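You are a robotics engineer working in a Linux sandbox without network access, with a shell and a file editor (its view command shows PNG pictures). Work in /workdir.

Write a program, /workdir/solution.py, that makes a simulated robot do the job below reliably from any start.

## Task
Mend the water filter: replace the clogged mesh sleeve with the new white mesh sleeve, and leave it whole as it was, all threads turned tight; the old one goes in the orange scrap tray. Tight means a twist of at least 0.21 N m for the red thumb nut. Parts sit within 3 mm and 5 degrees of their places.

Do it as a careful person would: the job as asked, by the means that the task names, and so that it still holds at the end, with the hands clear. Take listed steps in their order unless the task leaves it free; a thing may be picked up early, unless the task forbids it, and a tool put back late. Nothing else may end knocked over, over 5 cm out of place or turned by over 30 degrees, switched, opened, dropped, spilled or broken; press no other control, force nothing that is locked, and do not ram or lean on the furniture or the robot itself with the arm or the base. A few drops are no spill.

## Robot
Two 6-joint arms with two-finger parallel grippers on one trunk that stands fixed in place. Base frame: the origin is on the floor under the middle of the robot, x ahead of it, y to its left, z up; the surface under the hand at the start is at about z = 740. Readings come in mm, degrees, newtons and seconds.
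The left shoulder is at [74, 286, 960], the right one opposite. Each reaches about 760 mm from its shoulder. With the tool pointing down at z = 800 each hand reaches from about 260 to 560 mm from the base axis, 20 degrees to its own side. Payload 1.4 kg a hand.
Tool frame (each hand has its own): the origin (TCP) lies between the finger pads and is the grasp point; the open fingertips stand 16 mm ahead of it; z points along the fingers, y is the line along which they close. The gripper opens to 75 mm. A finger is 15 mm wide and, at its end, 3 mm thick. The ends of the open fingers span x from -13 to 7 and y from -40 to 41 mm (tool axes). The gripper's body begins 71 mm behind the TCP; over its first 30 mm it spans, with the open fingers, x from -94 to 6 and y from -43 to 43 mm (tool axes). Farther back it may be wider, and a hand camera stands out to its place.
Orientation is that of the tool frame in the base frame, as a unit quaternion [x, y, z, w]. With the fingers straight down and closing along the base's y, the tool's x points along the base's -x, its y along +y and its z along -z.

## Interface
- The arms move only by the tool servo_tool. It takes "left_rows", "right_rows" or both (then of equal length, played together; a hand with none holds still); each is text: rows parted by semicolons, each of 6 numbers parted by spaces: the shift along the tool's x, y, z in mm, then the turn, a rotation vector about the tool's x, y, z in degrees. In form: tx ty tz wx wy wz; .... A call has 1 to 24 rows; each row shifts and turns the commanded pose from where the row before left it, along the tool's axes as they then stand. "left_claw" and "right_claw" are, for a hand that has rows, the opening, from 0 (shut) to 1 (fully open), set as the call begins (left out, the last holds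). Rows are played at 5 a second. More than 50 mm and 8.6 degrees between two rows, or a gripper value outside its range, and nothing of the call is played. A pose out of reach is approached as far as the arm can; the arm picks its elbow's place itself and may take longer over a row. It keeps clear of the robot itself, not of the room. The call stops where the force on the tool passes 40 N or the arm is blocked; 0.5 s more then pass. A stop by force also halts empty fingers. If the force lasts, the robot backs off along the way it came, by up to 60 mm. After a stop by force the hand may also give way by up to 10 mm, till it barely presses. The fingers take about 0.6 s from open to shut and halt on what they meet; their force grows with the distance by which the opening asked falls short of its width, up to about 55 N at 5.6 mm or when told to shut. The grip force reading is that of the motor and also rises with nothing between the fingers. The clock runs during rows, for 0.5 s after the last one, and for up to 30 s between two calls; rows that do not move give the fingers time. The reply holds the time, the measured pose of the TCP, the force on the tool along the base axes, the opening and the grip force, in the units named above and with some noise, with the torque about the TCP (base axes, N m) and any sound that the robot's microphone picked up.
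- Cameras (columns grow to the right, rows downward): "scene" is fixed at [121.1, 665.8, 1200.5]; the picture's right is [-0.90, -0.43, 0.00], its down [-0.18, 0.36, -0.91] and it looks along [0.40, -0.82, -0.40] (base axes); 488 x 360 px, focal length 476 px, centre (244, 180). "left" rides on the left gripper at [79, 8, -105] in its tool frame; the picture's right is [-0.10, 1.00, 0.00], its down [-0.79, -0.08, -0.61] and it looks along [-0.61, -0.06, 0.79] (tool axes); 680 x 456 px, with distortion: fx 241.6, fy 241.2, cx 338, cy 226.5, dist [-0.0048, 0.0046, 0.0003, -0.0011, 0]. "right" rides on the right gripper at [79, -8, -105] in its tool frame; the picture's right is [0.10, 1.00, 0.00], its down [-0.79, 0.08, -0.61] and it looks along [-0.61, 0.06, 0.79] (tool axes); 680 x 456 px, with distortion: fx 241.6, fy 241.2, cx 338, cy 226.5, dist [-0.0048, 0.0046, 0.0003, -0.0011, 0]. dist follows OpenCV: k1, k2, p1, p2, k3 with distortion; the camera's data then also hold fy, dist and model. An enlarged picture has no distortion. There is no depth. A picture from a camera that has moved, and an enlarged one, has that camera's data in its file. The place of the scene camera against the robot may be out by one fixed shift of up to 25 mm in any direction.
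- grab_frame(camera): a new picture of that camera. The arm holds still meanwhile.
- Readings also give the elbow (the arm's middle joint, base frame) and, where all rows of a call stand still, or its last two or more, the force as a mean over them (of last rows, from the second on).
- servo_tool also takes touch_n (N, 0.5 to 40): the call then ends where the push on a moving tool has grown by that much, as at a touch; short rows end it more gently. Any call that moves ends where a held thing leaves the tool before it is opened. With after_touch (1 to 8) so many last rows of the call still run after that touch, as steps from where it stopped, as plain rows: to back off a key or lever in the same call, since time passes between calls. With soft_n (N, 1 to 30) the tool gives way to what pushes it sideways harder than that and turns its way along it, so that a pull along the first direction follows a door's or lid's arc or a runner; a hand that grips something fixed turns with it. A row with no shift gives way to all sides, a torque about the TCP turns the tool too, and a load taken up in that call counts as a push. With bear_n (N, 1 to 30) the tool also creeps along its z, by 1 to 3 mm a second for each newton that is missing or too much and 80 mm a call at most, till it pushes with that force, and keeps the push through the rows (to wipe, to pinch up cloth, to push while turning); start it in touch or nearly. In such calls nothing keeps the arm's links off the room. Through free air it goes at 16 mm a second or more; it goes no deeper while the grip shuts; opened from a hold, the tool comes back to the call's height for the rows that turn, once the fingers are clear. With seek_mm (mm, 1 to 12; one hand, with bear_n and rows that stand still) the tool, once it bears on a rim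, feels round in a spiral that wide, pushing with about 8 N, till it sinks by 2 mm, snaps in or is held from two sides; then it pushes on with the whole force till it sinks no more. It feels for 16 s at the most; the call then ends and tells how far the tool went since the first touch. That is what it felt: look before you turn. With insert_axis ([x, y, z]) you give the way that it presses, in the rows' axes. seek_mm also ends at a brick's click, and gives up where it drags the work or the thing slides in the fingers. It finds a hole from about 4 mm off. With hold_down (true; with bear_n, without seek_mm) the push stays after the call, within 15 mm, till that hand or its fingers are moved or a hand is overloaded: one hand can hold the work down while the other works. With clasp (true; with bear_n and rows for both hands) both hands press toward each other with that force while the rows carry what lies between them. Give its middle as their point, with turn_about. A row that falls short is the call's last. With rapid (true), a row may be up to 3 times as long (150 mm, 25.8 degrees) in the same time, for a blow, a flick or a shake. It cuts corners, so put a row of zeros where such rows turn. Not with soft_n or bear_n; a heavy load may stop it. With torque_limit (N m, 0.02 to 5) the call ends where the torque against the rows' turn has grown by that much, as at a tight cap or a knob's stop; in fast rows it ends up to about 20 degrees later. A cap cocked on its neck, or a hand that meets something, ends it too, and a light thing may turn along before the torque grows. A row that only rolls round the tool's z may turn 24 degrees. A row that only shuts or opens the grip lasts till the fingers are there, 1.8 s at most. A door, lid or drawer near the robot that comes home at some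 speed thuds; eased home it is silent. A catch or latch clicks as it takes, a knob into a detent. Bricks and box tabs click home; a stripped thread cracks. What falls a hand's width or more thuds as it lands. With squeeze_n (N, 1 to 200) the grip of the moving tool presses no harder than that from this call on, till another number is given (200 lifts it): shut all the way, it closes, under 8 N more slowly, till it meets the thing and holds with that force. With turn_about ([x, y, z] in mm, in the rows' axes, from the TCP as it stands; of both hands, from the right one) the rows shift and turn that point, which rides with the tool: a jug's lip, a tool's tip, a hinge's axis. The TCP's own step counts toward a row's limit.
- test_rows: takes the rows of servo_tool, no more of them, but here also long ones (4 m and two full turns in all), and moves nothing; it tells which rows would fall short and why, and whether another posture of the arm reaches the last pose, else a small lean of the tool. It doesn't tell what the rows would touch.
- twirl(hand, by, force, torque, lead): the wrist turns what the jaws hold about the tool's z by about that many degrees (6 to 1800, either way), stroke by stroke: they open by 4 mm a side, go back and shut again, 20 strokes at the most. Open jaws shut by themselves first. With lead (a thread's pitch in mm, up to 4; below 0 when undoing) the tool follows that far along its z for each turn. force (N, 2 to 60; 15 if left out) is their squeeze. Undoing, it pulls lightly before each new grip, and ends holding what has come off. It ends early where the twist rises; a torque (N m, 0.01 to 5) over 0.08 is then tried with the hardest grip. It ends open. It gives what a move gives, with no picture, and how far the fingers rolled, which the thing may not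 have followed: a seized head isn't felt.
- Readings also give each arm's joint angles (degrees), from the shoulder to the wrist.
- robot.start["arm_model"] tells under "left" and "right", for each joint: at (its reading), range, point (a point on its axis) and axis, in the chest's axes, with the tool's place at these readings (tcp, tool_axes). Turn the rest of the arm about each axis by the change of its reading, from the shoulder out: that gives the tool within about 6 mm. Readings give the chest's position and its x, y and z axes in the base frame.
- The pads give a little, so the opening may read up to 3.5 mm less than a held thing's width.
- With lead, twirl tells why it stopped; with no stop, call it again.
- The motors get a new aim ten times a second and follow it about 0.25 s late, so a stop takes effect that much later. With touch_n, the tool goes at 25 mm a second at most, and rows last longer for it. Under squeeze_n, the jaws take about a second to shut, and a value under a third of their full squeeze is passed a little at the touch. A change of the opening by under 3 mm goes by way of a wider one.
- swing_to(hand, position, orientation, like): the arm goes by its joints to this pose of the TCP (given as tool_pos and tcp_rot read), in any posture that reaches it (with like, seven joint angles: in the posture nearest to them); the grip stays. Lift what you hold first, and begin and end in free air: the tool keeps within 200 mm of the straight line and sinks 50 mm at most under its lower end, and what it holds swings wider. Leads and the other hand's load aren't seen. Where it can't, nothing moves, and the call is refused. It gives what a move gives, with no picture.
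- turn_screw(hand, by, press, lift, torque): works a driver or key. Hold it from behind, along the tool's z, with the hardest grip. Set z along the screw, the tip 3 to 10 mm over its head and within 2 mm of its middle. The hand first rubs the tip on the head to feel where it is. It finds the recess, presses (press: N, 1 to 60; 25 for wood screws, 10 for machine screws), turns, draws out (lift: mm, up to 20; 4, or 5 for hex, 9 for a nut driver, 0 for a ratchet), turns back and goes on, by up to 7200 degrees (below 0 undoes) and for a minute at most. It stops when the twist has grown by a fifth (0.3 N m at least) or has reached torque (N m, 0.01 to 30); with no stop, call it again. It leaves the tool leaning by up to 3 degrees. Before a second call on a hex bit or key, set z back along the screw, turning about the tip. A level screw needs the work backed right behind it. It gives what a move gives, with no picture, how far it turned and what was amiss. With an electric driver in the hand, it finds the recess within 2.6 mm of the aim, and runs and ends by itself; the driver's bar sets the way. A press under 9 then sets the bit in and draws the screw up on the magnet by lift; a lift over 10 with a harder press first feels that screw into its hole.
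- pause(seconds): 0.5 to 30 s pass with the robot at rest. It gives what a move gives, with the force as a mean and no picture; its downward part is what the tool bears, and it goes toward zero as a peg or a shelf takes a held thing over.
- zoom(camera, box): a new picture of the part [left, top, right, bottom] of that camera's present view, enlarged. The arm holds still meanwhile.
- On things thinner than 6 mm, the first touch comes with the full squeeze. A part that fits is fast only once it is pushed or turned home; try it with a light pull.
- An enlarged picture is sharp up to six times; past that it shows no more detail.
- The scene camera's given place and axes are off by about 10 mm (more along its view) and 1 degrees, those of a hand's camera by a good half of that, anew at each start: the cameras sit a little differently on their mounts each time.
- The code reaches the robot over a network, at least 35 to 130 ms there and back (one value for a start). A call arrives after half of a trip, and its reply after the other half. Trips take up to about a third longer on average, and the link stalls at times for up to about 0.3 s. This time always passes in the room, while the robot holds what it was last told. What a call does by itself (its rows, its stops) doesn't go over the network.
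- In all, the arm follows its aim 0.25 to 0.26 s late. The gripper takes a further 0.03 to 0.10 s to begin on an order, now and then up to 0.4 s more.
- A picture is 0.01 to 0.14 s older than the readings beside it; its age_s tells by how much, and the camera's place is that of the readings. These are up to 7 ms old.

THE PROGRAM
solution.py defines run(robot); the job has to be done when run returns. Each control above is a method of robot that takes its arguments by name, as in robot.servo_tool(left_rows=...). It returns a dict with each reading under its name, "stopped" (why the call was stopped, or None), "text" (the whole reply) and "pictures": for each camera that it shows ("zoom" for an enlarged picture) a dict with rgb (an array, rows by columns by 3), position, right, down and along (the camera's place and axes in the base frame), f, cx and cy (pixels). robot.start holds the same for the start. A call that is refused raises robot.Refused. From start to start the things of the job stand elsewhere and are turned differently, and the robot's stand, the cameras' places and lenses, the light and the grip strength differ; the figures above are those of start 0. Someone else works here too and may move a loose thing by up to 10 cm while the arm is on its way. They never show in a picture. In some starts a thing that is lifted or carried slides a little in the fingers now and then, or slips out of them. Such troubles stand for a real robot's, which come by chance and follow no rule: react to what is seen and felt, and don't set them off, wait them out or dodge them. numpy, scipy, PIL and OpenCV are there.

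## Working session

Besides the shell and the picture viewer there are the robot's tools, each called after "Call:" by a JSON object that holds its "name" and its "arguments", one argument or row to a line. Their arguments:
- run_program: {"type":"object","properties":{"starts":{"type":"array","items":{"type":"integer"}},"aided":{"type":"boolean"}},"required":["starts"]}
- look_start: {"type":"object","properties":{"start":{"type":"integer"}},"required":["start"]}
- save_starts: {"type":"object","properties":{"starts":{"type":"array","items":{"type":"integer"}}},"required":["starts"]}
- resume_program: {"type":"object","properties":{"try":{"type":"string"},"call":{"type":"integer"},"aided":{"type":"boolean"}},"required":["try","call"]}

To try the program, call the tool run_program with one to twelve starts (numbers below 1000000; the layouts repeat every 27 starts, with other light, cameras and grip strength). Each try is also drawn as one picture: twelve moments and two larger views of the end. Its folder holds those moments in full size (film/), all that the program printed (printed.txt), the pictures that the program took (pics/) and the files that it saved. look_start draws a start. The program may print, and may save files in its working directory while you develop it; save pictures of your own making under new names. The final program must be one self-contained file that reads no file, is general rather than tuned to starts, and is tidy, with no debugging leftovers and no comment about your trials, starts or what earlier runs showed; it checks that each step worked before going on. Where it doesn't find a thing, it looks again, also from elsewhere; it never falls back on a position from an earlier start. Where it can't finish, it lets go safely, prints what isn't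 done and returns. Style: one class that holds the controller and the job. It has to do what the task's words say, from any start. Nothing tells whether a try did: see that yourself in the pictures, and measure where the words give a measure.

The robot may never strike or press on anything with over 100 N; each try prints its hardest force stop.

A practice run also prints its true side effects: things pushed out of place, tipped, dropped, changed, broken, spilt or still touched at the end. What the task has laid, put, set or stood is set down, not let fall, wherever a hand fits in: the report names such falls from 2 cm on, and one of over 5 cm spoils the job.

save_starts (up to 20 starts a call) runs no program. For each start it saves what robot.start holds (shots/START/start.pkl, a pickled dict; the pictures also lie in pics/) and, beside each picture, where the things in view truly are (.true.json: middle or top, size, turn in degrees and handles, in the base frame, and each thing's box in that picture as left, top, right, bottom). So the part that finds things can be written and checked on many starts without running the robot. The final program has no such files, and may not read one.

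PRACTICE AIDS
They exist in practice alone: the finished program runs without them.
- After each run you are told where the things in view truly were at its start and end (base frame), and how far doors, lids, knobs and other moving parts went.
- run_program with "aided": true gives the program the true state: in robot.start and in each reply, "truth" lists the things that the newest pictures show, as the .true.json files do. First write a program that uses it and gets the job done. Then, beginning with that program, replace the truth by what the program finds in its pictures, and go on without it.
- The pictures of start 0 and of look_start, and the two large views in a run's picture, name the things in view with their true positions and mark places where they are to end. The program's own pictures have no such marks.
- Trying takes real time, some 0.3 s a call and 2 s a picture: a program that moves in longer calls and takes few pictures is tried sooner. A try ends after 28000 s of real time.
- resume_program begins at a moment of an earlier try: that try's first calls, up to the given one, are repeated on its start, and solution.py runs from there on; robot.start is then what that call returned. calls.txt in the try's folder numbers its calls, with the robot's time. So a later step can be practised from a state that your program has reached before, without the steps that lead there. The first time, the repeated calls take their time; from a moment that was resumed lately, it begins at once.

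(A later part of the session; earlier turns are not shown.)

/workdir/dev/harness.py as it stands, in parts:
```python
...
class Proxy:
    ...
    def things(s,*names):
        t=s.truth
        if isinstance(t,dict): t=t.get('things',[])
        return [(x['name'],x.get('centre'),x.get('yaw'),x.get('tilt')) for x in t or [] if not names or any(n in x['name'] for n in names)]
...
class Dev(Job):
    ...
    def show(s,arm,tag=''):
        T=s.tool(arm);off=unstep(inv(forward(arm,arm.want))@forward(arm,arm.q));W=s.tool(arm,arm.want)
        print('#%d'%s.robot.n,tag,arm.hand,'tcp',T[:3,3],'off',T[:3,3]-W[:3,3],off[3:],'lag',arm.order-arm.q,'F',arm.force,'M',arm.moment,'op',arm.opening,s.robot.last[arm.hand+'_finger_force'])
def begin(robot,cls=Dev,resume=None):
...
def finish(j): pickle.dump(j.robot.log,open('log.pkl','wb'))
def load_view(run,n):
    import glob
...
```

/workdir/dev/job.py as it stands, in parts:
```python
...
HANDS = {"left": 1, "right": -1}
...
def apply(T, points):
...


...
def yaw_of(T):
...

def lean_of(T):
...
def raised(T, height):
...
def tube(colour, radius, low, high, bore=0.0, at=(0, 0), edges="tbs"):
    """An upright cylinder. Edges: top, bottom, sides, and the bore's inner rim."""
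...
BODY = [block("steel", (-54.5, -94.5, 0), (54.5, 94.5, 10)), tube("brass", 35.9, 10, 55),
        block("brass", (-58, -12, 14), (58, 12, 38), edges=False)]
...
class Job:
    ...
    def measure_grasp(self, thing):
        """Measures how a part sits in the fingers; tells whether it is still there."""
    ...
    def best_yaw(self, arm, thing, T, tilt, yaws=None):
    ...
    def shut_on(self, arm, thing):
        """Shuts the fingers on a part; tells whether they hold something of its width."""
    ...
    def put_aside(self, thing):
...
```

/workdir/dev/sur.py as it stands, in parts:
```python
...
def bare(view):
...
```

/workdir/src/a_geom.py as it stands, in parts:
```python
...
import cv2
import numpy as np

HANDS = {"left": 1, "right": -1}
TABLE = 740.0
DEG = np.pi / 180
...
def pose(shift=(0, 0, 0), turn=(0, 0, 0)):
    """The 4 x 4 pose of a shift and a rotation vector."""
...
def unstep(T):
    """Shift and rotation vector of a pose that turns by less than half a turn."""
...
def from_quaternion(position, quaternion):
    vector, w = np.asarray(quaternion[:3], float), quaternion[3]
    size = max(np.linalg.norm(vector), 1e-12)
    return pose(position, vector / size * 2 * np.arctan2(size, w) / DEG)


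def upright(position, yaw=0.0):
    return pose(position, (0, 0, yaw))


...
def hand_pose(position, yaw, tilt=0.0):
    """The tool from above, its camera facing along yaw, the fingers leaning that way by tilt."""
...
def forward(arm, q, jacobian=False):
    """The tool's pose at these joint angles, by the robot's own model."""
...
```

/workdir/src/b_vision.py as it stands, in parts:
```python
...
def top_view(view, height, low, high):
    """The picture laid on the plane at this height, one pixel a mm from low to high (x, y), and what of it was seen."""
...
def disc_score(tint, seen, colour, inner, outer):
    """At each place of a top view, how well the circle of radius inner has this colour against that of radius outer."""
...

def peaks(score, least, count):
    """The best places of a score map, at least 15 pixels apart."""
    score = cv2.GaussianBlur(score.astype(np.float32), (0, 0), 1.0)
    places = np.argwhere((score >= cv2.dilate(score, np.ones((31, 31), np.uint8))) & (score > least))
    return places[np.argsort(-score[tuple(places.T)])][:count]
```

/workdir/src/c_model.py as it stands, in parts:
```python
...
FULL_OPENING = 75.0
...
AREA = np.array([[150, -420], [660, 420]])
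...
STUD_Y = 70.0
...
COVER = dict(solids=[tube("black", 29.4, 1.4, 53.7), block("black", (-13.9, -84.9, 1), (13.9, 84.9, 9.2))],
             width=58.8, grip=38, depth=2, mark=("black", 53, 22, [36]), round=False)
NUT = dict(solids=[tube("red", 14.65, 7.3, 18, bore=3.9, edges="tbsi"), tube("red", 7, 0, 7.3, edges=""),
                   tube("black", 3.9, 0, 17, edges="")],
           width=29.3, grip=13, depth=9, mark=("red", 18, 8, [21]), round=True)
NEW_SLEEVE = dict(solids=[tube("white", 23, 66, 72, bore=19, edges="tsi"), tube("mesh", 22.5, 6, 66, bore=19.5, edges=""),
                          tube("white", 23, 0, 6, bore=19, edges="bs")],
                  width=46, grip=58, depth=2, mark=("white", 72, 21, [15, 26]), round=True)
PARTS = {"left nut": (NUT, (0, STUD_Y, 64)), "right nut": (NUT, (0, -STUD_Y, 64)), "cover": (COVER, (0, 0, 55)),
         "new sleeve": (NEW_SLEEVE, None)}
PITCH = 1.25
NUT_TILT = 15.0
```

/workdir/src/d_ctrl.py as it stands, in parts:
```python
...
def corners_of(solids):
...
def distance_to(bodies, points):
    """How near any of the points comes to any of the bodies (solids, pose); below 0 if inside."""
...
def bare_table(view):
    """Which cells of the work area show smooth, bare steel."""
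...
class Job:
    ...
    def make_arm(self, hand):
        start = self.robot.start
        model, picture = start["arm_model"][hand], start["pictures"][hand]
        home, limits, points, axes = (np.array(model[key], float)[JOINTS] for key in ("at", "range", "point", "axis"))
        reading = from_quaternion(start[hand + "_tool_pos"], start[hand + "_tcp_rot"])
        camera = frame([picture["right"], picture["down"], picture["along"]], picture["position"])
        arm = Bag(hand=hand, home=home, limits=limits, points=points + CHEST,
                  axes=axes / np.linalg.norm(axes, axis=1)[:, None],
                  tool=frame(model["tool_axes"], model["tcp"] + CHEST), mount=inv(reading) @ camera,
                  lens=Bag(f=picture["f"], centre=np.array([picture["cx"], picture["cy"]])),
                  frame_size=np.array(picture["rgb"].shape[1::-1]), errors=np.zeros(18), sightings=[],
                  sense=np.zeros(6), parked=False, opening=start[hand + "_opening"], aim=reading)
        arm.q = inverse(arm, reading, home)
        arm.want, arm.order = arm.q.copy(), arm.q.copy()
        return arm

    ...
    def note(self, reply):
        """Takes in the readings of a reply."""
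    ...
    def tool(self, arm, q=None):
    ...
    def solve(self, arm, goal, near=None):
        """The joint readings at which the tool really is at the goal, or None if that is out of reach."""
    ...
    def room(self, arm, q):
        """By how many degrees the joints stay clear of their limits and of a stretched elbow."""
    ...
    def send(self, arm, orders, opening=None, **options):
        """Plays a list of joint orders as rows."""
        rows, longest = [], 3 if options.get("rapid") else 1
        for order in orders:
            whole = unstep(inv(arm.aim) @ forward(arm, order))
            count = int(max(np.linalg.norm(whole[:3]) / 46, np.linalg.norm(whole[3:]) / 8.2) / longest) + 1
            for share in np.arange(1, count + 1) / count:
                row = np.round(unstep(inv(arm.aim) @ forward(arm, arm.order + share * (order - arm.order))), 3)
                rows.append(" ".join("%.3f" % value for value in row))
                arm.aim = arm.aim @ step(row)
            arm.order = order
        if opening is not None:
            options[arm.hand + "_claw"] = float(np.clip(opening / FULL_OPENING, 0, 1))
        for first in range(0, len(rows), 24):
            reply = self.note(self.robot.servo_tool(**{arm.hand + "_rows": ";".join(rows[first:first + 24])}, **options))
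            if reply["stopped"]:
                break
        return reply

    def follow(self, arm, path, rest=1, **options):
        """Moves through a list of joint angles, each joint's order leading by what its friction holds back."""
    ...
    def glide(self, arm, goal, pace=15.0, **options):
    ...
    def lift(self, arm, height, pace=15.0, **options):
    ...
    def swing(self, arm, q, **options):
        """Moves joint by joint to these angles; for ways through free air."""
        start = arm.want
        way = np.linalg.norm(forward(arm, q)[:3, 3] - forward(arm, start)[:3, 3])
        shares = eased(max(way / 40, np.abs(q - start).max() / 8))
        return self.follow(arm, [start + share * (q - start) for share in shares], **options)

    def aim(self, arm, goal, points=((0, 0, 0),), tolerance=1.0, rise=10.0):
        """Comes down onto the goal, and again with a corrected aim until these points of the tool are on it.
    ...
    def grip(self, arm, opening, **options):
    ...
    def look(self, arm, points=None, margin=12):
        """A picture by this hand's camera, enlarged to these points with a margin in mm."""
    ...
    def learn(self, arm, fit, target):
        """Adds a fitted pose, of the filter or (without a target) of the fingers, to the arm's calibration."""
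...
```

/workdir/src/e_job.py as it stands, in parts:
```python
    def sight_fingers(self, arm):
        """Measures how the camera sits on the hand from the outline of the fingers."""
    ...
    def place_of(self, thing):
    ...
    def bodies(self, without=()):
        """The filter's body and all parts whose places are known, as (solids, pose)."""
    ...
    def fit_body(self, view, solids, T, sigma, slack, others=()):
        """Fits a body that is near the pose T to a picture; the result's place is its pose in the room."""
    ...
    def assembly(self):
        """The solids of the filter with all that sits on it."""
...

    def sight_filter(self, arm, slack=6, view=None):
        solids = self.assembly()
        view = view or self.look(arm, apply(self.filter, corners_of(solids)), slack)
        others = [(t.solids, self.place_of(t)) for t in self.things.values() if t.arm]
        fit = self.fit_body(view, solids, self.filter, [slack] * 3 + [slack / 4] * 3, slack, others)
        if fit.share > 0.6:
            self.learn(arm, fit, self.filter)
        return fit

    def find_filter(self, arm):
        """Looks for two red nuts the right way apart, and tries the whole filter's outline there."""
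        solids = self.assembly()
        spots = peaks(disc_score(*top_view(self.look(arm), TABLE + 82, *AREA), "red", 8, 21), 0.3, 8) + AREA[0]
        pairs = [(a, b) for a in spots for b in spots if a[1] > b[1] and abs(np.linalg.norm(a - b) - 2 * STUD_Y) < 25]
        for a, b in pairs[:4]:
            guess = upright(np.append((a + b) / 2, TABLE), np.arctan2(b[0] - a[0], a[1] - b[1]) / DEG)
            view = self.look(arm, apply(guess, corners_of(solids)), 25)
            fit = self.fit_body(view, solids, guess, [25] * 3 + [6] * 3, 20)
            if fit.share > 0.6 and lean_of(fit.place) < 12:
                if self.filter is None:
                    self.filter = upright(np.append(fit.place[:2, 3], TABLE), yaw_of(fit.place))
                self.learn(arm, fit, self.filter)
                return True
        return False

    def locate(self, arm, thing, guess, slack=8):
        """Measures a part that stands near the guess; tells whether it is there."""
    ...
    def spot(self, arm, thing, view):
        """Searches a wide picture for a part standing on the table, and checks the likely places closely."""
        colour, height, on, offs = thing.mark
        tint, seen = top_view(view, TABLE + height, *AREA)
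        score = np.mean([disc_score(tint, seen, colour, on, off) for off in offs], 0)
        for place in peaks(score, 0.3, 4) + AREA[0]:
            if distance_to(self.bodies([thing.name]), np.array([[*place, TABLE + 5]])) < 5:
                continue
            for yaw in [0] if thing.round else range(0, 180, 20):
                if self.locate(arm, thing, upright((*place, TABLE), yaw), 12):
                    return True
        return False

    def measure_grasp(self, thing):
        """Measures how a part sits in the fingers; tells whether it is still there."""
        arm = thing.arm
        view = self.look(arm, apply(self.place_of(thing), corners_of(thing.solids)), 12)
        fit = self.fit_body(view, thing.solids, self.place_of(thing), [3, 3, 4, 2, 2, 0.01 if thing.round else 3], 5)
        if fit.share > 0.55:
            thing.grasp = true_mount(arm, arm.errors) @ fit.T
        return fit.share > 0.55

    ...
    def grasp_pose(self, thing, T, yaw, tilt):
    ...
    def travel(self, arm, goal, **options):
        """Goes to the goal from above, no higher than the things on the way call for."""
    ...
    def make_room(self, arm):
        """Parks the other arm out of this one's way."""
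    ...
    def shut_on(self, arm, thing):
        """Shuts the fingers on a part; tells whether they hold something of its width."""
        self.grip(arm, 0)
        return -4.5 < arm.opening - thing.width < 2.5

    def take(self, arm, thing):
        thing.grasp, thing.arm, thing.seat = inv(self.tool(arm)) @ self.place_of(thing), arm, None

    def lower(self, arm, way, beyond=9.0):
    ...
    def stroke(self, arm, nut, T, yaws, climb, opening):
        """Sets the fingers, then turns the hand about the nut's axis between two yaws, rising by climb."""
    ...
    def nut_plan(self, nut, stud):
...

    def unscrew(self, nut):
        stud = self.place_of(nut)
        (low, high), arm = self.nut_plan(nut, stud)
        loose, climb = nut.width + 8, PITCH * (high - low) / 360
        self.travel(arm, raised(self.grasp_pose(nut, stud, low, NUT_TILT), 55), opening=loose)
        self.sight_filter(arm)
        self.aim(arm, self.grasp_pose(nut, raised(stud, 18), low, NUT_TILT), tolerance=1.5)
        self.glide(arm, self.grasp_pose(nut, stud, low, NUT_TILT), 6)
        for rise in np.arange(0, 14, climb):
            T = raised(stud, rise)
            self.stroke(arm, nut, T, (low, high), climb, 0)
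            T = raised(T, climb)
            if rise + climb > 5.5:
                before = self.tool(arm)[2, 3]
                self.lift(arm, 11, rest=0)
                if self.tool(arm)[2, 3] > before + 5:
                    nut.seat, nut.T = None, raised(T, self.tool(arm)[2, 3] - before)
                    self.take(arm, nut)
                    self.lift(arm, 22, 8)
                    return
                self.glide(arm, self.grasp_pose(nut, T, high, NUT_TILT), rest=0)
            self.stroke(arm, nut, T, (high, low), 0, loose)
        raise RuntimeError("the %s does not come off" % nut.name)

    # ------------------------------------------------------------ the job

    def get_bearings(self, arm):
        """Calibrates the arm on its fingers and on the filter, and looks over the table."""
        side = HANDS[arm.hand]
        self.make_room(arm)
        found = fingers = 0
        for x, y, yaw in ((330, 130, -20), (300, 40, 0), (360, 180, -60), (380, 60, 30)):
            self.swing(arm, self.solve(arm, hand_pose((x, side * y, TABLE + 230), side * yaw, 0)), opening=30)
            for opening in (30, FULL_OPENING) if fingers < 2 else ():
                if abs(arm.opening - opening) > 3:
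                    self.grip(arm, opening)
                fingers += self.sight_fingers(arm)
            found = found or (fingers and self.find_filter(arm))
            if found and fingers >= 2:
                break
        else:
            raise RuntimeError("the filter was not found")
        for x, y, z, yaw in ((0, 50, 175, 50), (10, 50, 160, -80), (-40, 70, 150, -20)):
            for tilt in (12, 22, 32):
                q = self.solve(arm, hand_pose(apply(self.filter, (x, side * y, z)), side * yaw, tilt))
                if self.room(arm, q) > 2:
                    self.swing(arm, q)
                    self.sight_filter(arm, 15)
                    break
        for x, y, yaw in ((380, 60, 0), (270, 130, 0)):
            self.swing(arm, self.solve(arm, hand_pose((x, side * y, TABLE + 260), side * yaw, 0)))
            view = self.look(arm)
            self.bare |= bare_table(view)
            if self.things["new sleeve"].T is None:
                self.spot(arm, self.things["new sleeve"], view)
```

View /workdir/dev/m.png

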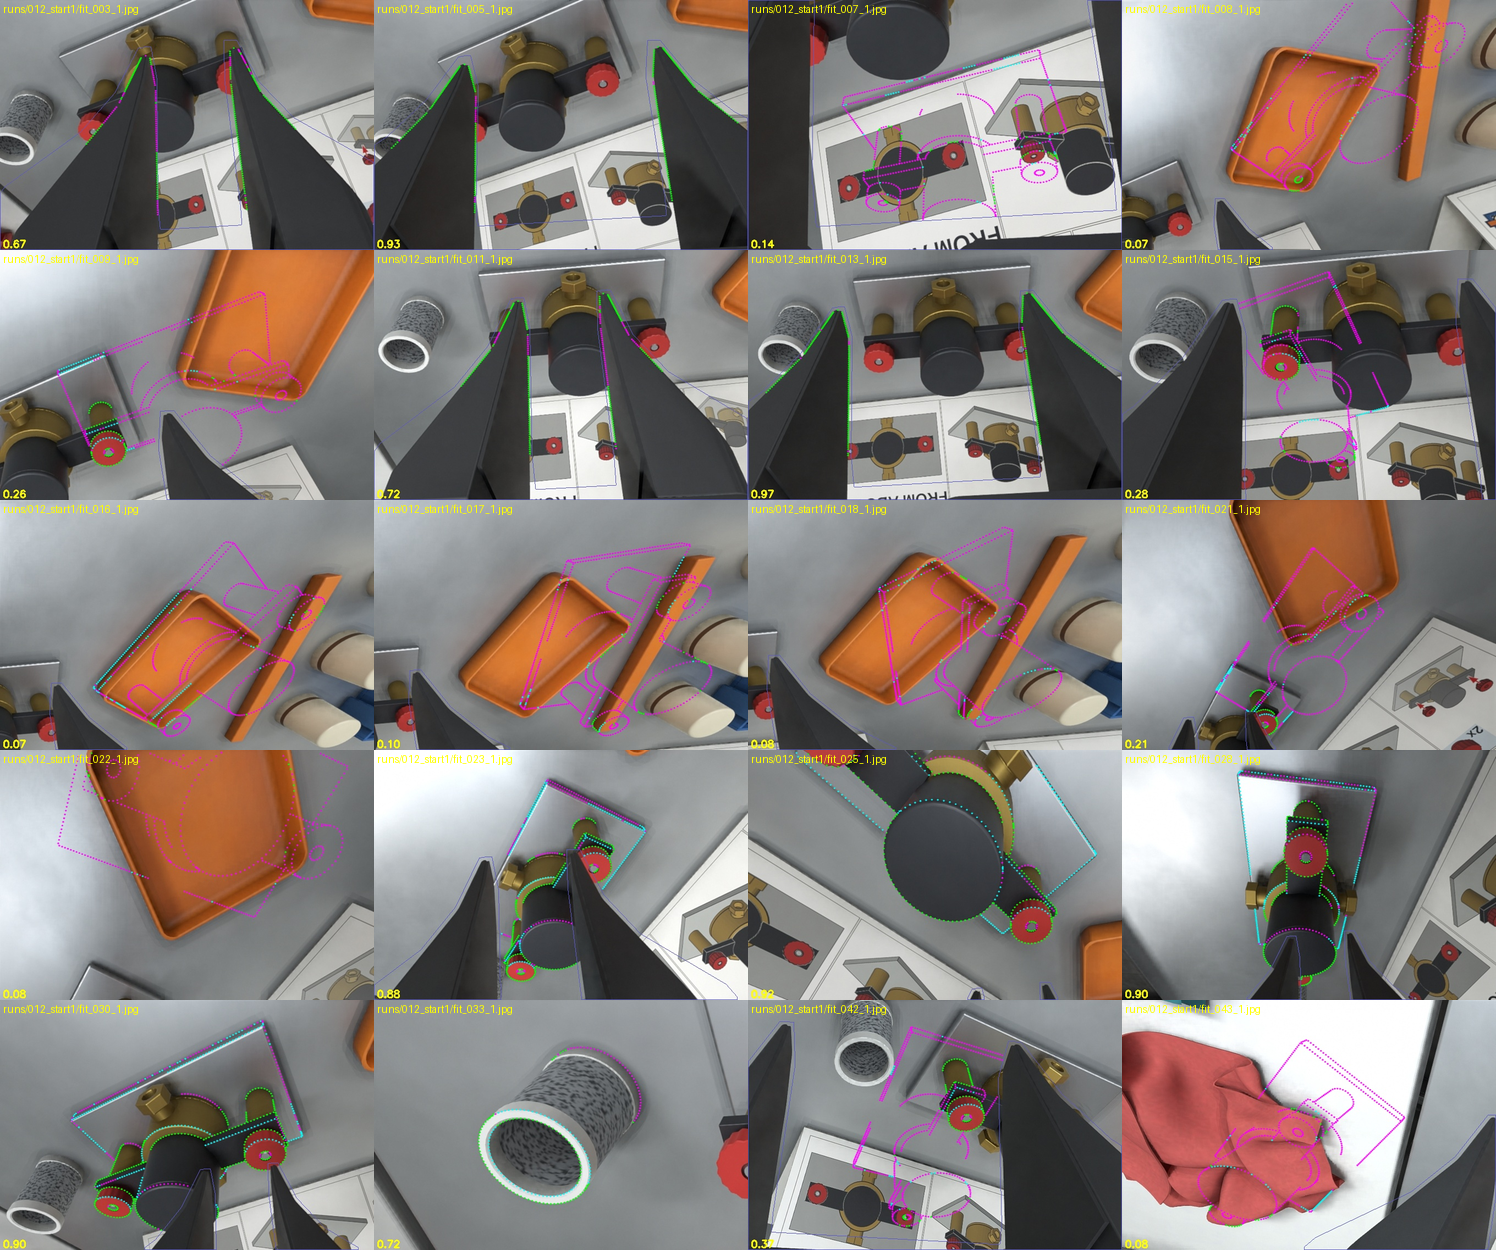

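```bash
cd /workdir; cp -r src src_v1; python3 - <<'E'
import re
def sub(f,a,b,n=1):
    s=open(f).read();assert s.count(a)>=1,(f,a);open(f,'w').write(s.replace(a,b,n))
# ---- search by marks
sub('src/b_vision.py','''def peaks(score, least, count):
    """The best places of a score map, at least 15 pixels apart."""
    score = cv2.GaussianBlur(score.astype(np.float32), (0, 0), 1.0)
    places = np.argwhere((score >= cv2.dilate(score, np.ones((31, 31), np.uint8))) & (score > least))
    return places[np.argsort(-score[tuple(places.T)])][:count]
''','''def peaks(score, least, count):
    """The best places of a score map, at least 15 pixels apart."""
    score = cv2.GaussianBlur(score.astype(np.float32), (0, 0), 1.0)
    places = np.argwhere((score >= cv2.dilate(score, np.ones((31, 31), np.uint8))) & (score > least))
    return places[np.argsort(-score[tuple(places.T)])][:count]


def mark(colour, height, on, offs, y=0.0):
    """A level disc or ring on a part: its colour and place, a radius on it and radii off it."""
    return Bag(colour=colour, height=height, on=on, offs=offs, y=y)


def likely_places(view, marks, floor=TABLE, count=4):
    """The upright poses on this floor at which a picture best shows these marks."""
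    maps = []
    for m in marks:
        tint, seen = top_view(view, floor + m.height, *AREA)
        score = np.mean([disc_score(tint, seen, m.colour, m.on, off) for off in m.offs], 0).astype(np.float32)
        maps.append(cv2.dilate(score, np.ones((7, 7), np.uint8)) if len(marks) > 1 else score)
    yaws = np.arange(-90, 90, 4) if any(m.y for m in marks) else np.zeros(1)
    scores = np.array([np.mean([np.roll(score, np.round(m.y * np.array([np.sin(a), -np.cos(a)])).astype(int), (0, 1))
                                for m, score in zip(marks, maps)], 0) for a in yaws * DEG])
    return [upright((*(cell + AREA[0]), floor), yaws[scores[:, cell[0], cell[1]].argmax()])
            for cell in peaks(scores.max(0), 0.28, count)]
''')
sub('src/c_model.py','mark=("black", 53, 22, [36])','marks=[mark("black", 53, 22, [36])] + [mark("black", 9, 9, [19], y) for y in (-74, 74)]')
sub('src/c_model.py','mark=("red", 18, 8, [21])','marks=[mark("red", 18, 8, [21])]')
sub('src/c_model.py','mark=("white", 72, 21, [15, 26])','marks=[mark("white", 72, 21, [15, 26])]')
sub('src/c_model.py','PITCH =','WHOLE_MARKS = [mark("black", 109, 22, [36])] + [mark("red", 82, 8, [21], y) for y in (-STUD_Y, STUD_Y)]\nPITCH =')
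sub('src/e_job.py','''        spots = peaks(disc_score(*top_view(self.look(arm), TABLE + 82, *AREA), "red", 8, 21), 0.3, 8) + AREA[0]
        pairs = [(a, b) for a in spots for b in spots if a[1] > b[1] and abs(np.linalg.norm(a - b) - 2 * STUD_Y) < 25]
        for a, b in pairs[:4]:
            guess = upright(np.append((a + b) / 2, TABLE), np.arctan2(b[0] - a[0], a[1] - b[1]) / DEG)
''','''        for guess in likely_places(self.look(arm), WHOLE_MARKS, count=3):
''')
s=open('src/e_job.py').read()
a=s.index('        colour, height, on, offs = thing.mark');b=s.index('    def measure_grasp')
s=s[:a]+'''        for guess in likely_places(view, thing.marks):
            if distance_to(self.bodies([thing.name]), guess[None, :3, 3] + [0, 0, 5]) > 5 and self.locate(arm, thing, guess, 12):
                return True
        return False

'''+s[b:]
open('src/e_job.py','w').write(s)
# ---- limits and re-anchoring
sub('src/d_ctrl.py','        for order in orders:\n            whole','        for order in np.clip(orders, arm.limits[:, 0] + 0.4, arm.limits[:, 1] - 0.4):\n            whole')
sub('src/d_ctrl.py','''            if reply["stopped"]:
                break
        return reply
''','''            if reply["stopped"] or "out of reach" in reply["text"]:
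                arm.want, arm.order, arm.aim, arm.adrift = arm.q, arm.q, forward(arm, arm.q), True
                return False
        return True

    def anchor(self, arm):
        """Gives the robot the commanded pose anew, after a stop has left it uncertain."""
        turn = np.linalg.norm(unstep(arm.aim @ pose(turn=(0, 180, 0)))[3:])
        self.note(self.robot.swing_to(hand=arm.hand, position=list(arm.aim[:3, 3]), orientation=quaternion_of(arm.aim),
                                      like=list(np.insert(arm.order, 2, 0))))
        arm.adrift = False
'''.replace('        turn = np.linalg.norm(unstep(arm.aim @ pose(turn=(0, 180, 0)))[3:])\n',''))
sub('src/d_ctrl.py','parked=False,','parked=False, adrift=False,')
sub('src/d_ctrl.py','''        return self.follow(arm, [start + share * (q - start) for share in shares], **options)
''','''        arrived = self.follow(arm, [start + share * (q - start) for share in shares], **options)
        if arrived and arm.adrift:
            self.anchor(arm)
        return arrived

    def vantage(self, arm, position, yaw, least_tilt=0):
        """Joint angles for a look from this place, the hand leaning as far as its reach calls for; or None."""
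        for tilt in range(least_tilt, 36, 7):
            q = self.solve(arm, hand_pose(position, yaw, tilt))
            if self.room(arm, q) > 2:
                return q
        return None
''')
sub('src/a_geom.py','def upright(','''def quaternion_of(T):
    return [float(value) for value in Rotation.from_matrix(T[:3, :3]).as_quat()]


def upright(''')
sub('src/a_geom.py','import numpy as np\n','import numpy as np\nfrom scipy.spatial.transform import Rotation\n')
s=open('src/a_geom.py').read()
a=s.index('    vector, w = np.asarray(quaternion');b=s.index('def quaternion_of')
s=s[:a]+'    return pose(position, Rotation.from_quat(quaternion).as_rotvec() / DEG)\n\n\n'+s[b:]
open('src/a_geom.py','w').write(s)
E
cat dev/build.sh; cat dev/sur.py; python3 - <<'E'
import pickle
s=pickle.load(open('/workdir/shots/1/start.pkl','rb'));print(s['arm_model']['right']['range'],s['arm_model']['left']['range'])
E
```

```text
cd /workdir/src; cat a_geom.py b_vision.py c_model.py d_ctrl.py $(ls e_*.py 2>/dev/null) > /workdir/dev/job.py
from harness import *
def start_view(n,h):
    s=pickle.load(open(f'/workdir/shots/{n}/start.pkl','rb'));p=s['pictures'][h]
    v=Bag(rgb=p['rgb'],smooth=cv2.GaussianBlur(p['rgb'].astype('f'),(0,0),.7),f=p['f'],centre=np.array([p['cx'],p['cy']])-.5,size=np.array([680,456]),opening=75,camera=frame([p['right'],p['down'],p['along']],p['position']))
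    v.hidden=finger_mask(v,inv(v.camera)@from_quaternion(s[h+'_tool_pos'],s[h+'_tcp_rot']))
    v.hidden=cv2.dilate(v.hidden,np.ones((15,15),'uint8'))
    return v
low,high=np.array([120,-420]),np.array([660,420])
def bare(view):
    tint,seen=top_view(view,TABLE,low,high)
    tint=cv2.GaussianBlur(tint,(0,0),1.5)
    rough=np.linalg.norm(np.dstack([cv2.Sobel(tint,-1,1,0),cv2.Sobel(tint,-1,0,1)]),axis=2)/8
    smooth=seen&(rough<0.02)
    usual=np.median(tint[80:400,170:670][smooth[80:400,170:670]],0)
    off=tint-usual
    return smooth&(off[...,0]>-0.6)&(np.abs(off[...,1:]).max(2)<0.14),tint
if __name__=='__main__':
    ims=[]
    for n in map(int,sys.argv[1:]):
        v=start_view(n,'right');b,t=bare(v)
        g=np.clip(np.exp(np.dstack([t[...,0]+t[...,1]/2+t[...,2]/3,t[...,0]-t[...,1]/2+t[...,2]/3,t[...,0]-2*t[...,2]/3]))-25,0,255).astype('uint8')
        d=cv2.distanceTransform(b.astype('uint8'),cv2.DIST_L2,5)
        g[~b]=g[~b]//2+np.array([60,0,0],'uint8');g[d>45,1]=g[d>45,1]//2+128
        t,seen=top_view(v,TABLE+72,low,high)
        sc=(disc_score(t,seen,'white',21,15)+disc_score(t,seen,'white',21,26))/2
        for p in peaks(sc,0.15,4):
            cv2.circle(g,(int(p[1]),int(p[0])),23,(0,0,255),2);cv2.putText(g,'%.2f'%sc[tuple(p)],(int(p[1])+25,int(p[0])),0,.7,(255,255,0),2)
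        cv2.putText(g,str(n),(10,30),0,1,(255,255,0),2);ims.append(g)
    tile(ims,cols=3,scale=.6)
[[-148.0, 173.0], [-88.0, 118.0], [0.0, 0.0], [2.0, 175.0], [-88.0, 88.0], [2.0, 178.0], [-118.0, 118.0]] [[-148.0, 173.0], [-88.0, 118.0], [0.0, 0.0], [2.0, 175.0], [-88.0, 88.0], [2.0, 178.0], [-118.0, 118.0]]
```

```bash
cd /workdir; python3 - <<'E'
s=open('src/e_job.py').read()
a=s.index('    def sight_filter');b=s.index('    def find_filter')
s=s[:a]+'''    def fit_filter(self, arm, slack):
        solids = self.assembly()
        view = self.look(arm, apply(self.filter, corners_of(solids)), slack)
        others = [(t.solids, self.place_of(t)) for t in self.things.values() if t.arm]
        return self.fit_body(view, solids, self.filter, [slack] * 3 + [slack / 4] * 3, slack, others)

    def sight_filter(self, arm):
        """Measures anew where the filter stands; tells whether it was seen."""
        for slack in (6, 20):
            fit = self.fit_filter(arm, slack)
            if fit.share > 0.6:
                self.filter = upright(apply(fit.place, (0, 0, 60)) - [0, 0, 60], yaw_of(fit.place))
                return True
        return False

'''+s[b:]
a=s.index('    def unscrew');b=s.index('    # ------------------------------------------------------------ the job')
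s=s[:a]+'''    def unscrew(self, nut):
        (low, high), arm = self.nut_plan(nut, self.place_of(nut))
        loose, climb = nut.width + 8, PITCH * (high - low) / 360
        self.travel(arm, raised(self.grasp_pose(nut, self.place_of(nut), low, NUT_TILT), 55), opening=loose)
        if not self.sight_filter(arm):
            raise RuntimeError("the filter is not where it was")
        stud = self.place_of(nut)
        self.aim(arm, self.grasp_pose(nut, raised(stud, 18), low, NUT_TILT), tolerance=1.5)
        self.glide(arm, self.grasp_pose(nut, stud, low, NUT_TILT), 6)
        for rise in np.arange(0, 14, climb):
            T = raised(stud, rise)
            if not self.stroke(arm, nut, T, (low, high), climb, 0) or not self.holds(arm, nut):
                raise RuntimeError("the fingers missed the " + nut.name)
            T = raised(T, climb)
            if rise + climb > 5.5:
                before = self.tool(arm)[2, 3]
                self.lift(arm, 11, rest=0)
                if self.tool(arm)[2, 3] > before + 5:
                    nut.seat, nut.T = None, raised(T, self.tool(arm)[2, 3] - before)
                    self.take(arm, nut)
                    self.lift(arm, 22, 8)
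                    return
                self.glide(arm, self.grasp_pose(nut, T, high, NUT_TILT), rest=0)
            self.stroke(arm, nut, T, (high, low), 0, loose)
        raise RuntimeError("the %s does not come off" % nut.name)

'''+s[b:]
s=s.replace('''        self.grip(arm, 0)
        return -4.5 < arm.opening - thing.width < 2.5
''','''        self.grip(arm, 0)
        return self.holds(arm, thing)

    def holds(self, arm, thing):
        return -4.5 < arm.opening - thing.width < 2.5
''')
a=s.index('    def get_bearings')
s=s[:a]+'''    def get_bearings(self, arm):
        """Calibrates the arm on its fingers and on the filter, and looks over the table."""
        side = HANDS[arm.hand]
        self.make_room(arm)
        found = fingers = 0
        for x, y, yaw in ((330, 130, -20), (300, 40, 0), (360, 180, -60), (380, 60, 30)):
            self.swing(arm, self.vantage(arm, (x, side * y, TABLE + 220), side * yaw), opening=30)
            for opening in (30, FULL_OPENING) if fingers < 2 else ():
                if abs(arm.opening - opening) > 3:
                    self.grip(arm, opening)
                fingers += self.sight_fingers(arm)
            found = found or (fingers and self.find_filter(arm))
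            if found and fingers >= 2:
                break
        else:
            raise RuntimeError("the filter was not found")
        for x, y, z, yaw in ((0, 50, 175, 50), (10, 50, 160, -80), (-40, 70, 150, -20)):
            q = self.vantage(arm, apply(self.filter, (x, side * y, z)), side * yaw, 12)
            if q is not None:
                self.swing(arm, q, opening=FULL_OPENING)
                fit = self.fit_filter(arm, 15)
                if fit.share > 0.6:
                    self.learn(arm, fit, self.filter)
        for x, y, yaw in ((380, 60, 0), (270, 130, 0)):
            self.swing(arm, self.vantage(arm, (x, side * y, TABLE + 235), side * yaw))
            view = self.look(arm)
            self.bare |= bare_table(view)
            if self.things["new sleeve"].T is None:
                self.spot(arm, self.things["new sleeve"], view)
'''
open('src/e_job.py','w').write(s)
E
bash dev/build.sh; cd dev; export OMP_NUM_THREADS=1; python3 - <<'E'
from harness import *
import time
class R: start=pickle.load(open('/workdir/shots/1/start.pkl','rb'))
j=Job(R)
for a in j.arms.values():
  s=HANDS[a.hand]
  for x,y,z,yaw in ((330,130,220,-20),(300,40,220,0),(360,180,220,-60),(380,60,220,30),(380,60,235,0),(270,130,235,0)):
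    q=j.vantage(a,(x,s*y,TABLE+z),s*yaw);print(a.hand,q,None if q is None else 180-lean_of(forward(a,q)))
for run,ns in(('012_start1',(6,14,20,41,)),('012_start5',(6,12,16,22,41)),('012_start16',(6,29))):
    for n in ns:
        v=load_view(run,n);t=time.time();P=likely_places(v,WHOLE_MARKS);print(run,n,'%.1f'%(time.time()-t),[(tuple(p[:2,3]),round(yaw_of(p))) for p in P].__repr__().replace('np.float64',''))
E
```

```text
left [30.73 19.95 85.6  74.45 90.   10.73] 1.2074182791366184e-06
left [42.47 25.3  78.08 76.61 90.   42.48] 0.0
left [ 26.15  19.15  86.67  74.17  90.   -33.85] 8.537736562175269e-07
left [31.33 34.09 64.73 81.17 90.   61.33] 0.0
left [34.95 32.54 62.9  78.81 94.01 34.75] 7.000000000080547
left [33.79  7.29 97.96 74.74 90.   33.8 ] 1.2074182791366184e-06
right [30.73 19.95 85.6  74.46 90.   10.74] 0.0
right [42.48 25.29 78.1  76.61 90.   42.48] 0.0
right [ 26.16  19.16  86.66  74.18  90.   -33.84] 0.0
right [31.34 34.07 64.77 81.16 90.   61.34] 0.0
right [34.95 32.52 62.93 78.81 94.   34.76] 7.000000000078842
right [33.8   7.29 97.96 74.75 90.   33.81] 8.537736562175269e-07
012_start1 6 1.6 [(((448.0), (45.0)), 2), (((572.0), (-31.0)), 22), (((531.0), (12.0)), 86), (((386.0), (78.0)), -54)]
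012_start1 14 0.9 [(((519.0), (-14.0)), -82), (((444.0), (38.0)), 2), (((390.0), (330.0)), -86), (((410.0), (37.0)), 14)]
012_start1 20 0.6 [(((615.0), (130.0)), 6), (((449.0), (44.0)), -2), (((572.0), (114.0)), 46), (((409.0), (154.0)), -10)]
012_start1 41 1.1 [(((559.0), (-59.0)), -22), (((515.0), (-4.0)), -86), (((330.0), (230.0)), 10), (((574.0), (-23.0)), 10)]
012_start5 6 0.7 [(((374.0), (250.0)), -90), (((406.0), (177.0)), 2), (((360.0), (209.0)), 54), (((464.0), (130.0)), 58)]
012_start5 12 0.6 [(((360.0), (216.0)), -90), (((402.0), (-131.0)), 38), (((513.0), (272.0)), -50), (((353.0), (187.0)), 62)]
012_start5 16 0.6 [(((427.0), (199.0)), -2), (((483.0), (152.0)), 50), (((510.0), (207.0)), 22), (((478.0), (226.0)), 50)]
012_start5 22 1.1 [(((447.0), (-109.0)), 2), (((394.0), (-78.0)), -46), (((387.0), (213.0)), -86), (((505.0), (-48.0)), 78)]
012_start5 41 0.6 [(((440.0), (-93.0)), -2), (((427.0), (46.0)), 10), (((476.0), (13.0)), -46), (((383.0), (-112.0)), 46)]
012_start16 6 1.0 [(((370.0), (16.0)), -6), (((340.0), (148.0)), 30), (((572.0), (24.0)), -10), (((339.0), (112.0)), -10)]
012_start16 29 0.6 [(((385.0), (3.0)), 2), (((348.0), (223.0)), 54), (((557.0), (-33.0)), 34), (((297.0), (194.0)), 6)]
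```

```bash
cd /workdir; python3 dev/mont.py dev/m.png 3 0.7 runs/012_start1/view_{014,041}.png runs/012_start5/view_{006,012,016,041}.png
```

```text
(no output)
```

View /workdir/dev/m.png

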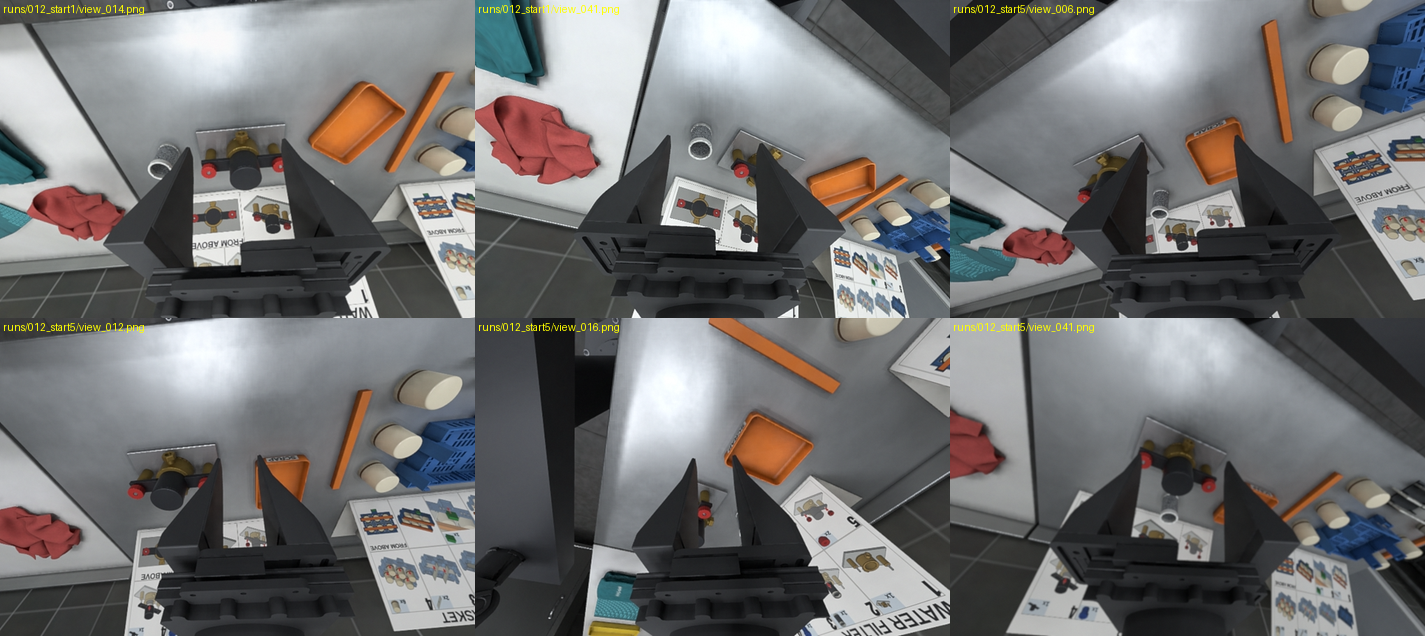

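```bash
cd /workdir; python3 - <<'E'
def sub(f,a,b,n=1):
    s=open(f).read();assert s.count(a)>=1,(f,a);open(f,'w').write(s.replace(a,b,n))
sub('src/b_vision.py','''        maps.append(cv2.dilate(score, np.ones((7, 7), np.uint8)) if len(marks) > 1 else score)''','''        score = cv2.GaussianBlur(np.maximum(score, 0) ** 2, (0, 0), 1.0)
        maps.append(0.2 * score + 0.8 * cv2.GaussianBlur(cv2.dilate(score, np.ones((slack, slack), np.uint8)), (0, 0), 2))''')
sub('src/b_vision.py','floor=TABLE, count=4','slack=1, floor=TABLE, count=4')
sub('src/b_vision.py','peaks(scores.max(0), 0.28, count)','peaks(scores.max(0), 0.09, count)')
sub('src/e_job.py','WHOLE_MARKS, count=3','WHOLE_MARKS, 17, count=3')
s=open('src/e_job.py').read()
a=s.index('        found = fingers = 0');b=s.index('        for x, y, z, yaw in ((0, 50, 175')
s=s[:a]+'''        for x, y, yaw in ((250, 170, 0), (270, 120, -50), (260, 220, 40)):
            self.swing(arm, self.vantage(arm, (x, side * y, TABLE + 210), side * yaw), opening=30)
            seen = self.sight_fingers(arm)
            self.grip(arm, FULL_OPENING)
            if self.sight_fingers(arm) and seen:
                break
        if not arm.sightings:
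            raise RuntimeError("the %s camera does not show its fingers" % arm.hand)
        for x, y, yaw in ((390, 40, -20), (330, -20, -50), (420, 90, 20), (400, -20, -70), (320, 100, 0)):
            q = self.vantage(arm, (x, side * y, TABLE + 210), side * yaw)
            if q is not None and self.swing(arm, q) and self.find_filter(arm):
                break
        else:
            raise RuntimeError("the filter was not found")
'''+s[b:]
open('src/e_job.py','w').write(s)
E
bash dev/build.sh; cd dev; export OMP_NUM_THREADS=1; python3 - <<'E'
from harness import *
import time
class R: start=pickle.load(open('/workdir/shots/1/start.pkl','rb'))
j=Job(R)
for a in j.arms.values():
  s=HANDS[a.hand]
  for x,y,yaw in ((250, 170, 0), (270, 120, -50), (260, 220, 40),(390, 40, -20), (330, -20, -50), (420, 90, 20), (400, -20, -70), (320, 100, 0)):
    q=j.vantage(a,(x,s*y,TABLE+210),s*yaw);print(a.hand,q,None if q is None else 180-lean_of(forward(a,q)))
for run,ns in(('012_start1',(6,14,20,41,)),('012_start5',(6,12,16,22,41)),('012_start16',(6,29))):
    for n in ns:
        v=load_view(run,n);t=time.time();P=likely_places(v,WHOLE_MARKS,17);print(run,n,'%.1f'%(time.time()-t),[(tuple(p[:2,3]),round(yaw_of(p))) for p in P].__repr__().replace('np.float64',''))
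for run,ns in(('012_start1',(32,35,55,57)),('012_start5',(30,35,51,53))):
    for n in ns:
        v=load_view(run,n);t=time.time();P=likely_places(v,NEW_SLEEVE['marks']);print(run,n,'%.1f'%(time.time()-t),[(tuple(p[:2,3]),round(yaw_of(p))) for p in P].__repr__().replace('np.float64',''))
E
```

```text
left [ 29.06  -0.5  111.93  68.56  90.    29.06] 8.537736562175269e-07
left [41.89 10.8  99.56 69.63 90.   -8.11] 0.0
left [ 12.48  -6.71 117.73  68.97  90.    52.48] 8.537736562175269e-07
left [37.28 38.11 59.69 75.51 92.08 17.17] 7.0000000000900116
left [49.85 37.89 60.06 75.05 89.98 -0.14] 7.000000000000028
left [25.91 41.89 54.17 83.93 90.   45.91] 0.0
left [ 43.4   44.47  48.81  74.14  83.78 -25.91] 14.000000002140837
left [33.34 20.45 87.19 72.36 90.   33.35] 8.537736562175269e-07
right [ 29.06  -0.5  111.93  68.57  90.    29.07] 0.0
right [41.89 10.81 99.55 69.64 90.   -8.1 ] 0.0
right [ 12.49  -6.71 117.73  68.98  90.    52.49] 0.0
right [37.29 38.1  59.71 75.51 92.07 17.17] 7.000000000088534
right [49.86 37.88 60.07 75.05 89.98 -0.14] 6.999999999999915
right [25.91 41.86 54.22 83.92 90.   45.92] 0.0
right [ 43.4   44.47  48.82  74.14  83.78 -25.91] 14.000000002170083
right [33.35 20.45 87.19 72.37 90.   33.35] 0.0
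012_start1 6 1.3 [(((446.0), (46.0)), 2), (((388.0), (77.0)), -54), (((569.0), (-30.0)), 26), (((445.0), (188.0)), -2)]
012_start1 14 0.7 [(((518.0), (-15.0)), -78), (((444.0), (40.0)), -2), (((548.0), (-49.0)), -46), (((391.0), (328.0)), -90)]
012_start1 20 0.6 [(((446.0), (42.0)), -2), (((617.0), (129.0)), 6), (((575.0), (115.0)), 42), (((480.0), (-91.0)), 30)]
012_start1 41 0.6 [(((553.0), (-57.0)), -30), (((514.0), (-5.0)), -86), (((524.0), (-84.0)), 86), (((526.0), (37.0)), 62)]
012_start5 6 1.2 [(((387.0), (248.0)), -90), (((526.0), (298.0)), -50), (((493.0), (187.0)), 22), (((362.0), (206.0)), 54)]
012_start5 12 0.6 [(((373.0), (218.0)), -90), (((400.0), (-129.0)), 38), (((510.0), (269.0)), -50), (((352.0), (181.0)), 58)]
012_start5 16 0.8 [(((479.0), (152.0)), 54), (((479.0), (228.0)), 50), (((508.0), (210.0)), 22), (((425.0), (197.0)), -2)]
012_start5 22 0.6 [(((443.0), (-106.0)), 2), (((392.0), (-80.0)), -46), (((507.0), (-49.0)), 78), (((433.0), (37.0)), 6)]
012_start5 41 0.6 [(((439.0), (-94.0)), -2), (((428.0), (43.0)), 10), (((482.0), (16.0)), -46), (((510.0), (-27.0)), -90)]
012_start16 6 0.6 [(((374.0), (17.0)), -6), (((331.0), (52.0)), -54), (((344.0), (146.0)), 30), (((381.0), (156.0)), -2)]
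012_start16 29 1.1 [(((389.0), (3.0)), -2), (((558.0), (-31.0)), 30), (((532.0), (-120.0)), -66), (((447.0), (-107.0)), 54)]
012_start1 32 0.2 [(((431.0), (-123.0)), 0)]
012_start1 35 0.2 [(((433.0), (-125.0)), 0)]
012_start1 55 0.2 [(((431.0), (-121.0)), 0)]
012_start1 57 0.2 [(((433.0), (-120.0)), 0), (((456.0), (122.0)), 0)]
012_start5 30 0.3 [(((407.0), (352.0)), 0), (((499.0), (356.0)), 0), (((576.0), (-68.0)), 0)]
012_start5 35 0.3 [(((313.0), (359.0)), 0), (((406.0), (354.0)), 0), (((498.0), (358.0)), 0)]
012_start5 51 0.2 [(((579.0), (-68.0)), 0), (((408.0), (345.0)), 0)]
012_start5 53 0.2 [(((577.0), (-68.0)), 0)]
```

```bash
cd /workdir; cat > solution.py <<'E'
import sys,traceback; sys.path.insert(0,'/workdir/dev')
from harness import *
def run(robot):
    j=begin(robot)
    try: go(j)
    except Exception: traceback.print_exc(file=sys.stdout)
    finally: finish(j)
def go(j):
    for a in j.arms.values(): j.get_bearings(a);print(a.hand,a.errors,len(a.sightings));j.show(a)
    j.anchor(a);j.show(a,'anchored');j.lift(a,-30);j.show(a)
    print(j.filter[:3,3],yaw_of(j.filter),j.things['new sleeve'].T)
    cv2.imwrite('bare.png',j.bare.astype('uint8')*255);j.mark('cal')
    for n in('right nut','left nut'):
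        t=j.things[n];j.unscrew(t);print(n,t.arm.hand,j.filter[:3,3],yaw_of(j.filter));j.mark(n[0]+'off');assert j.measure_grasp(t);j.put_aside(t);print(t.T[:3,3]);j.mark(n[0])
    t=j.things['cover'];T=j.place_of(t)
    (m,yaw),tilt,a=max(((j.best_yaw(a,t,T,tilt,yaw_of(T)+np.arange(-30,31,15)),tilt,a) for a in j.arms.values() for tilt in(10,20)),key=lambda x:x[0][0]-x[1]/100)
    print(m,yaw,tilt,a.hand)
    g=j.grasp_pose(t,T,yaw,tilt);j.travel(a,raised(g,65),opening=75);assert j.sight_filter(a);g=j.grasp_pose(t,j.place_of(t),yaw,tilt);j.aim(a,raised(g,38),tolerance=2);j.glide(a,g,8);j.show(a)
    assert j.shut_on(a,t);j.show(a);j.take(a,t);j.mark('cov')
    for k in range(4): j.lift(a,18,5);j.show(a);j.look(a,apply(j.filter,corners_of(j.assembly())));assert a.force[2]>-12
    assert j.measure_grasp(t);j.put_aside(t);j.mark('open')
    F=j.filter;side=HANDS[a.hand];j.lift(a,110)
    for x,y,z,yaw,tilt in((-20,0,170,0,10),(10,0,165,-60,15),(10,30,165,50,15),(-70,0,150,0,25),(40,0,150,-20,15)):
        q=j.vantage(a,apply(F,(x,side*y,z)),side*yaw,tilt)
        if q is not None: j.swing(a,q);j.look(a,apply(F,corners_of(BODY+[tube('red',25,0,110)])),5)
    j.mark('seen')
E
```

```text
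(no output)
```

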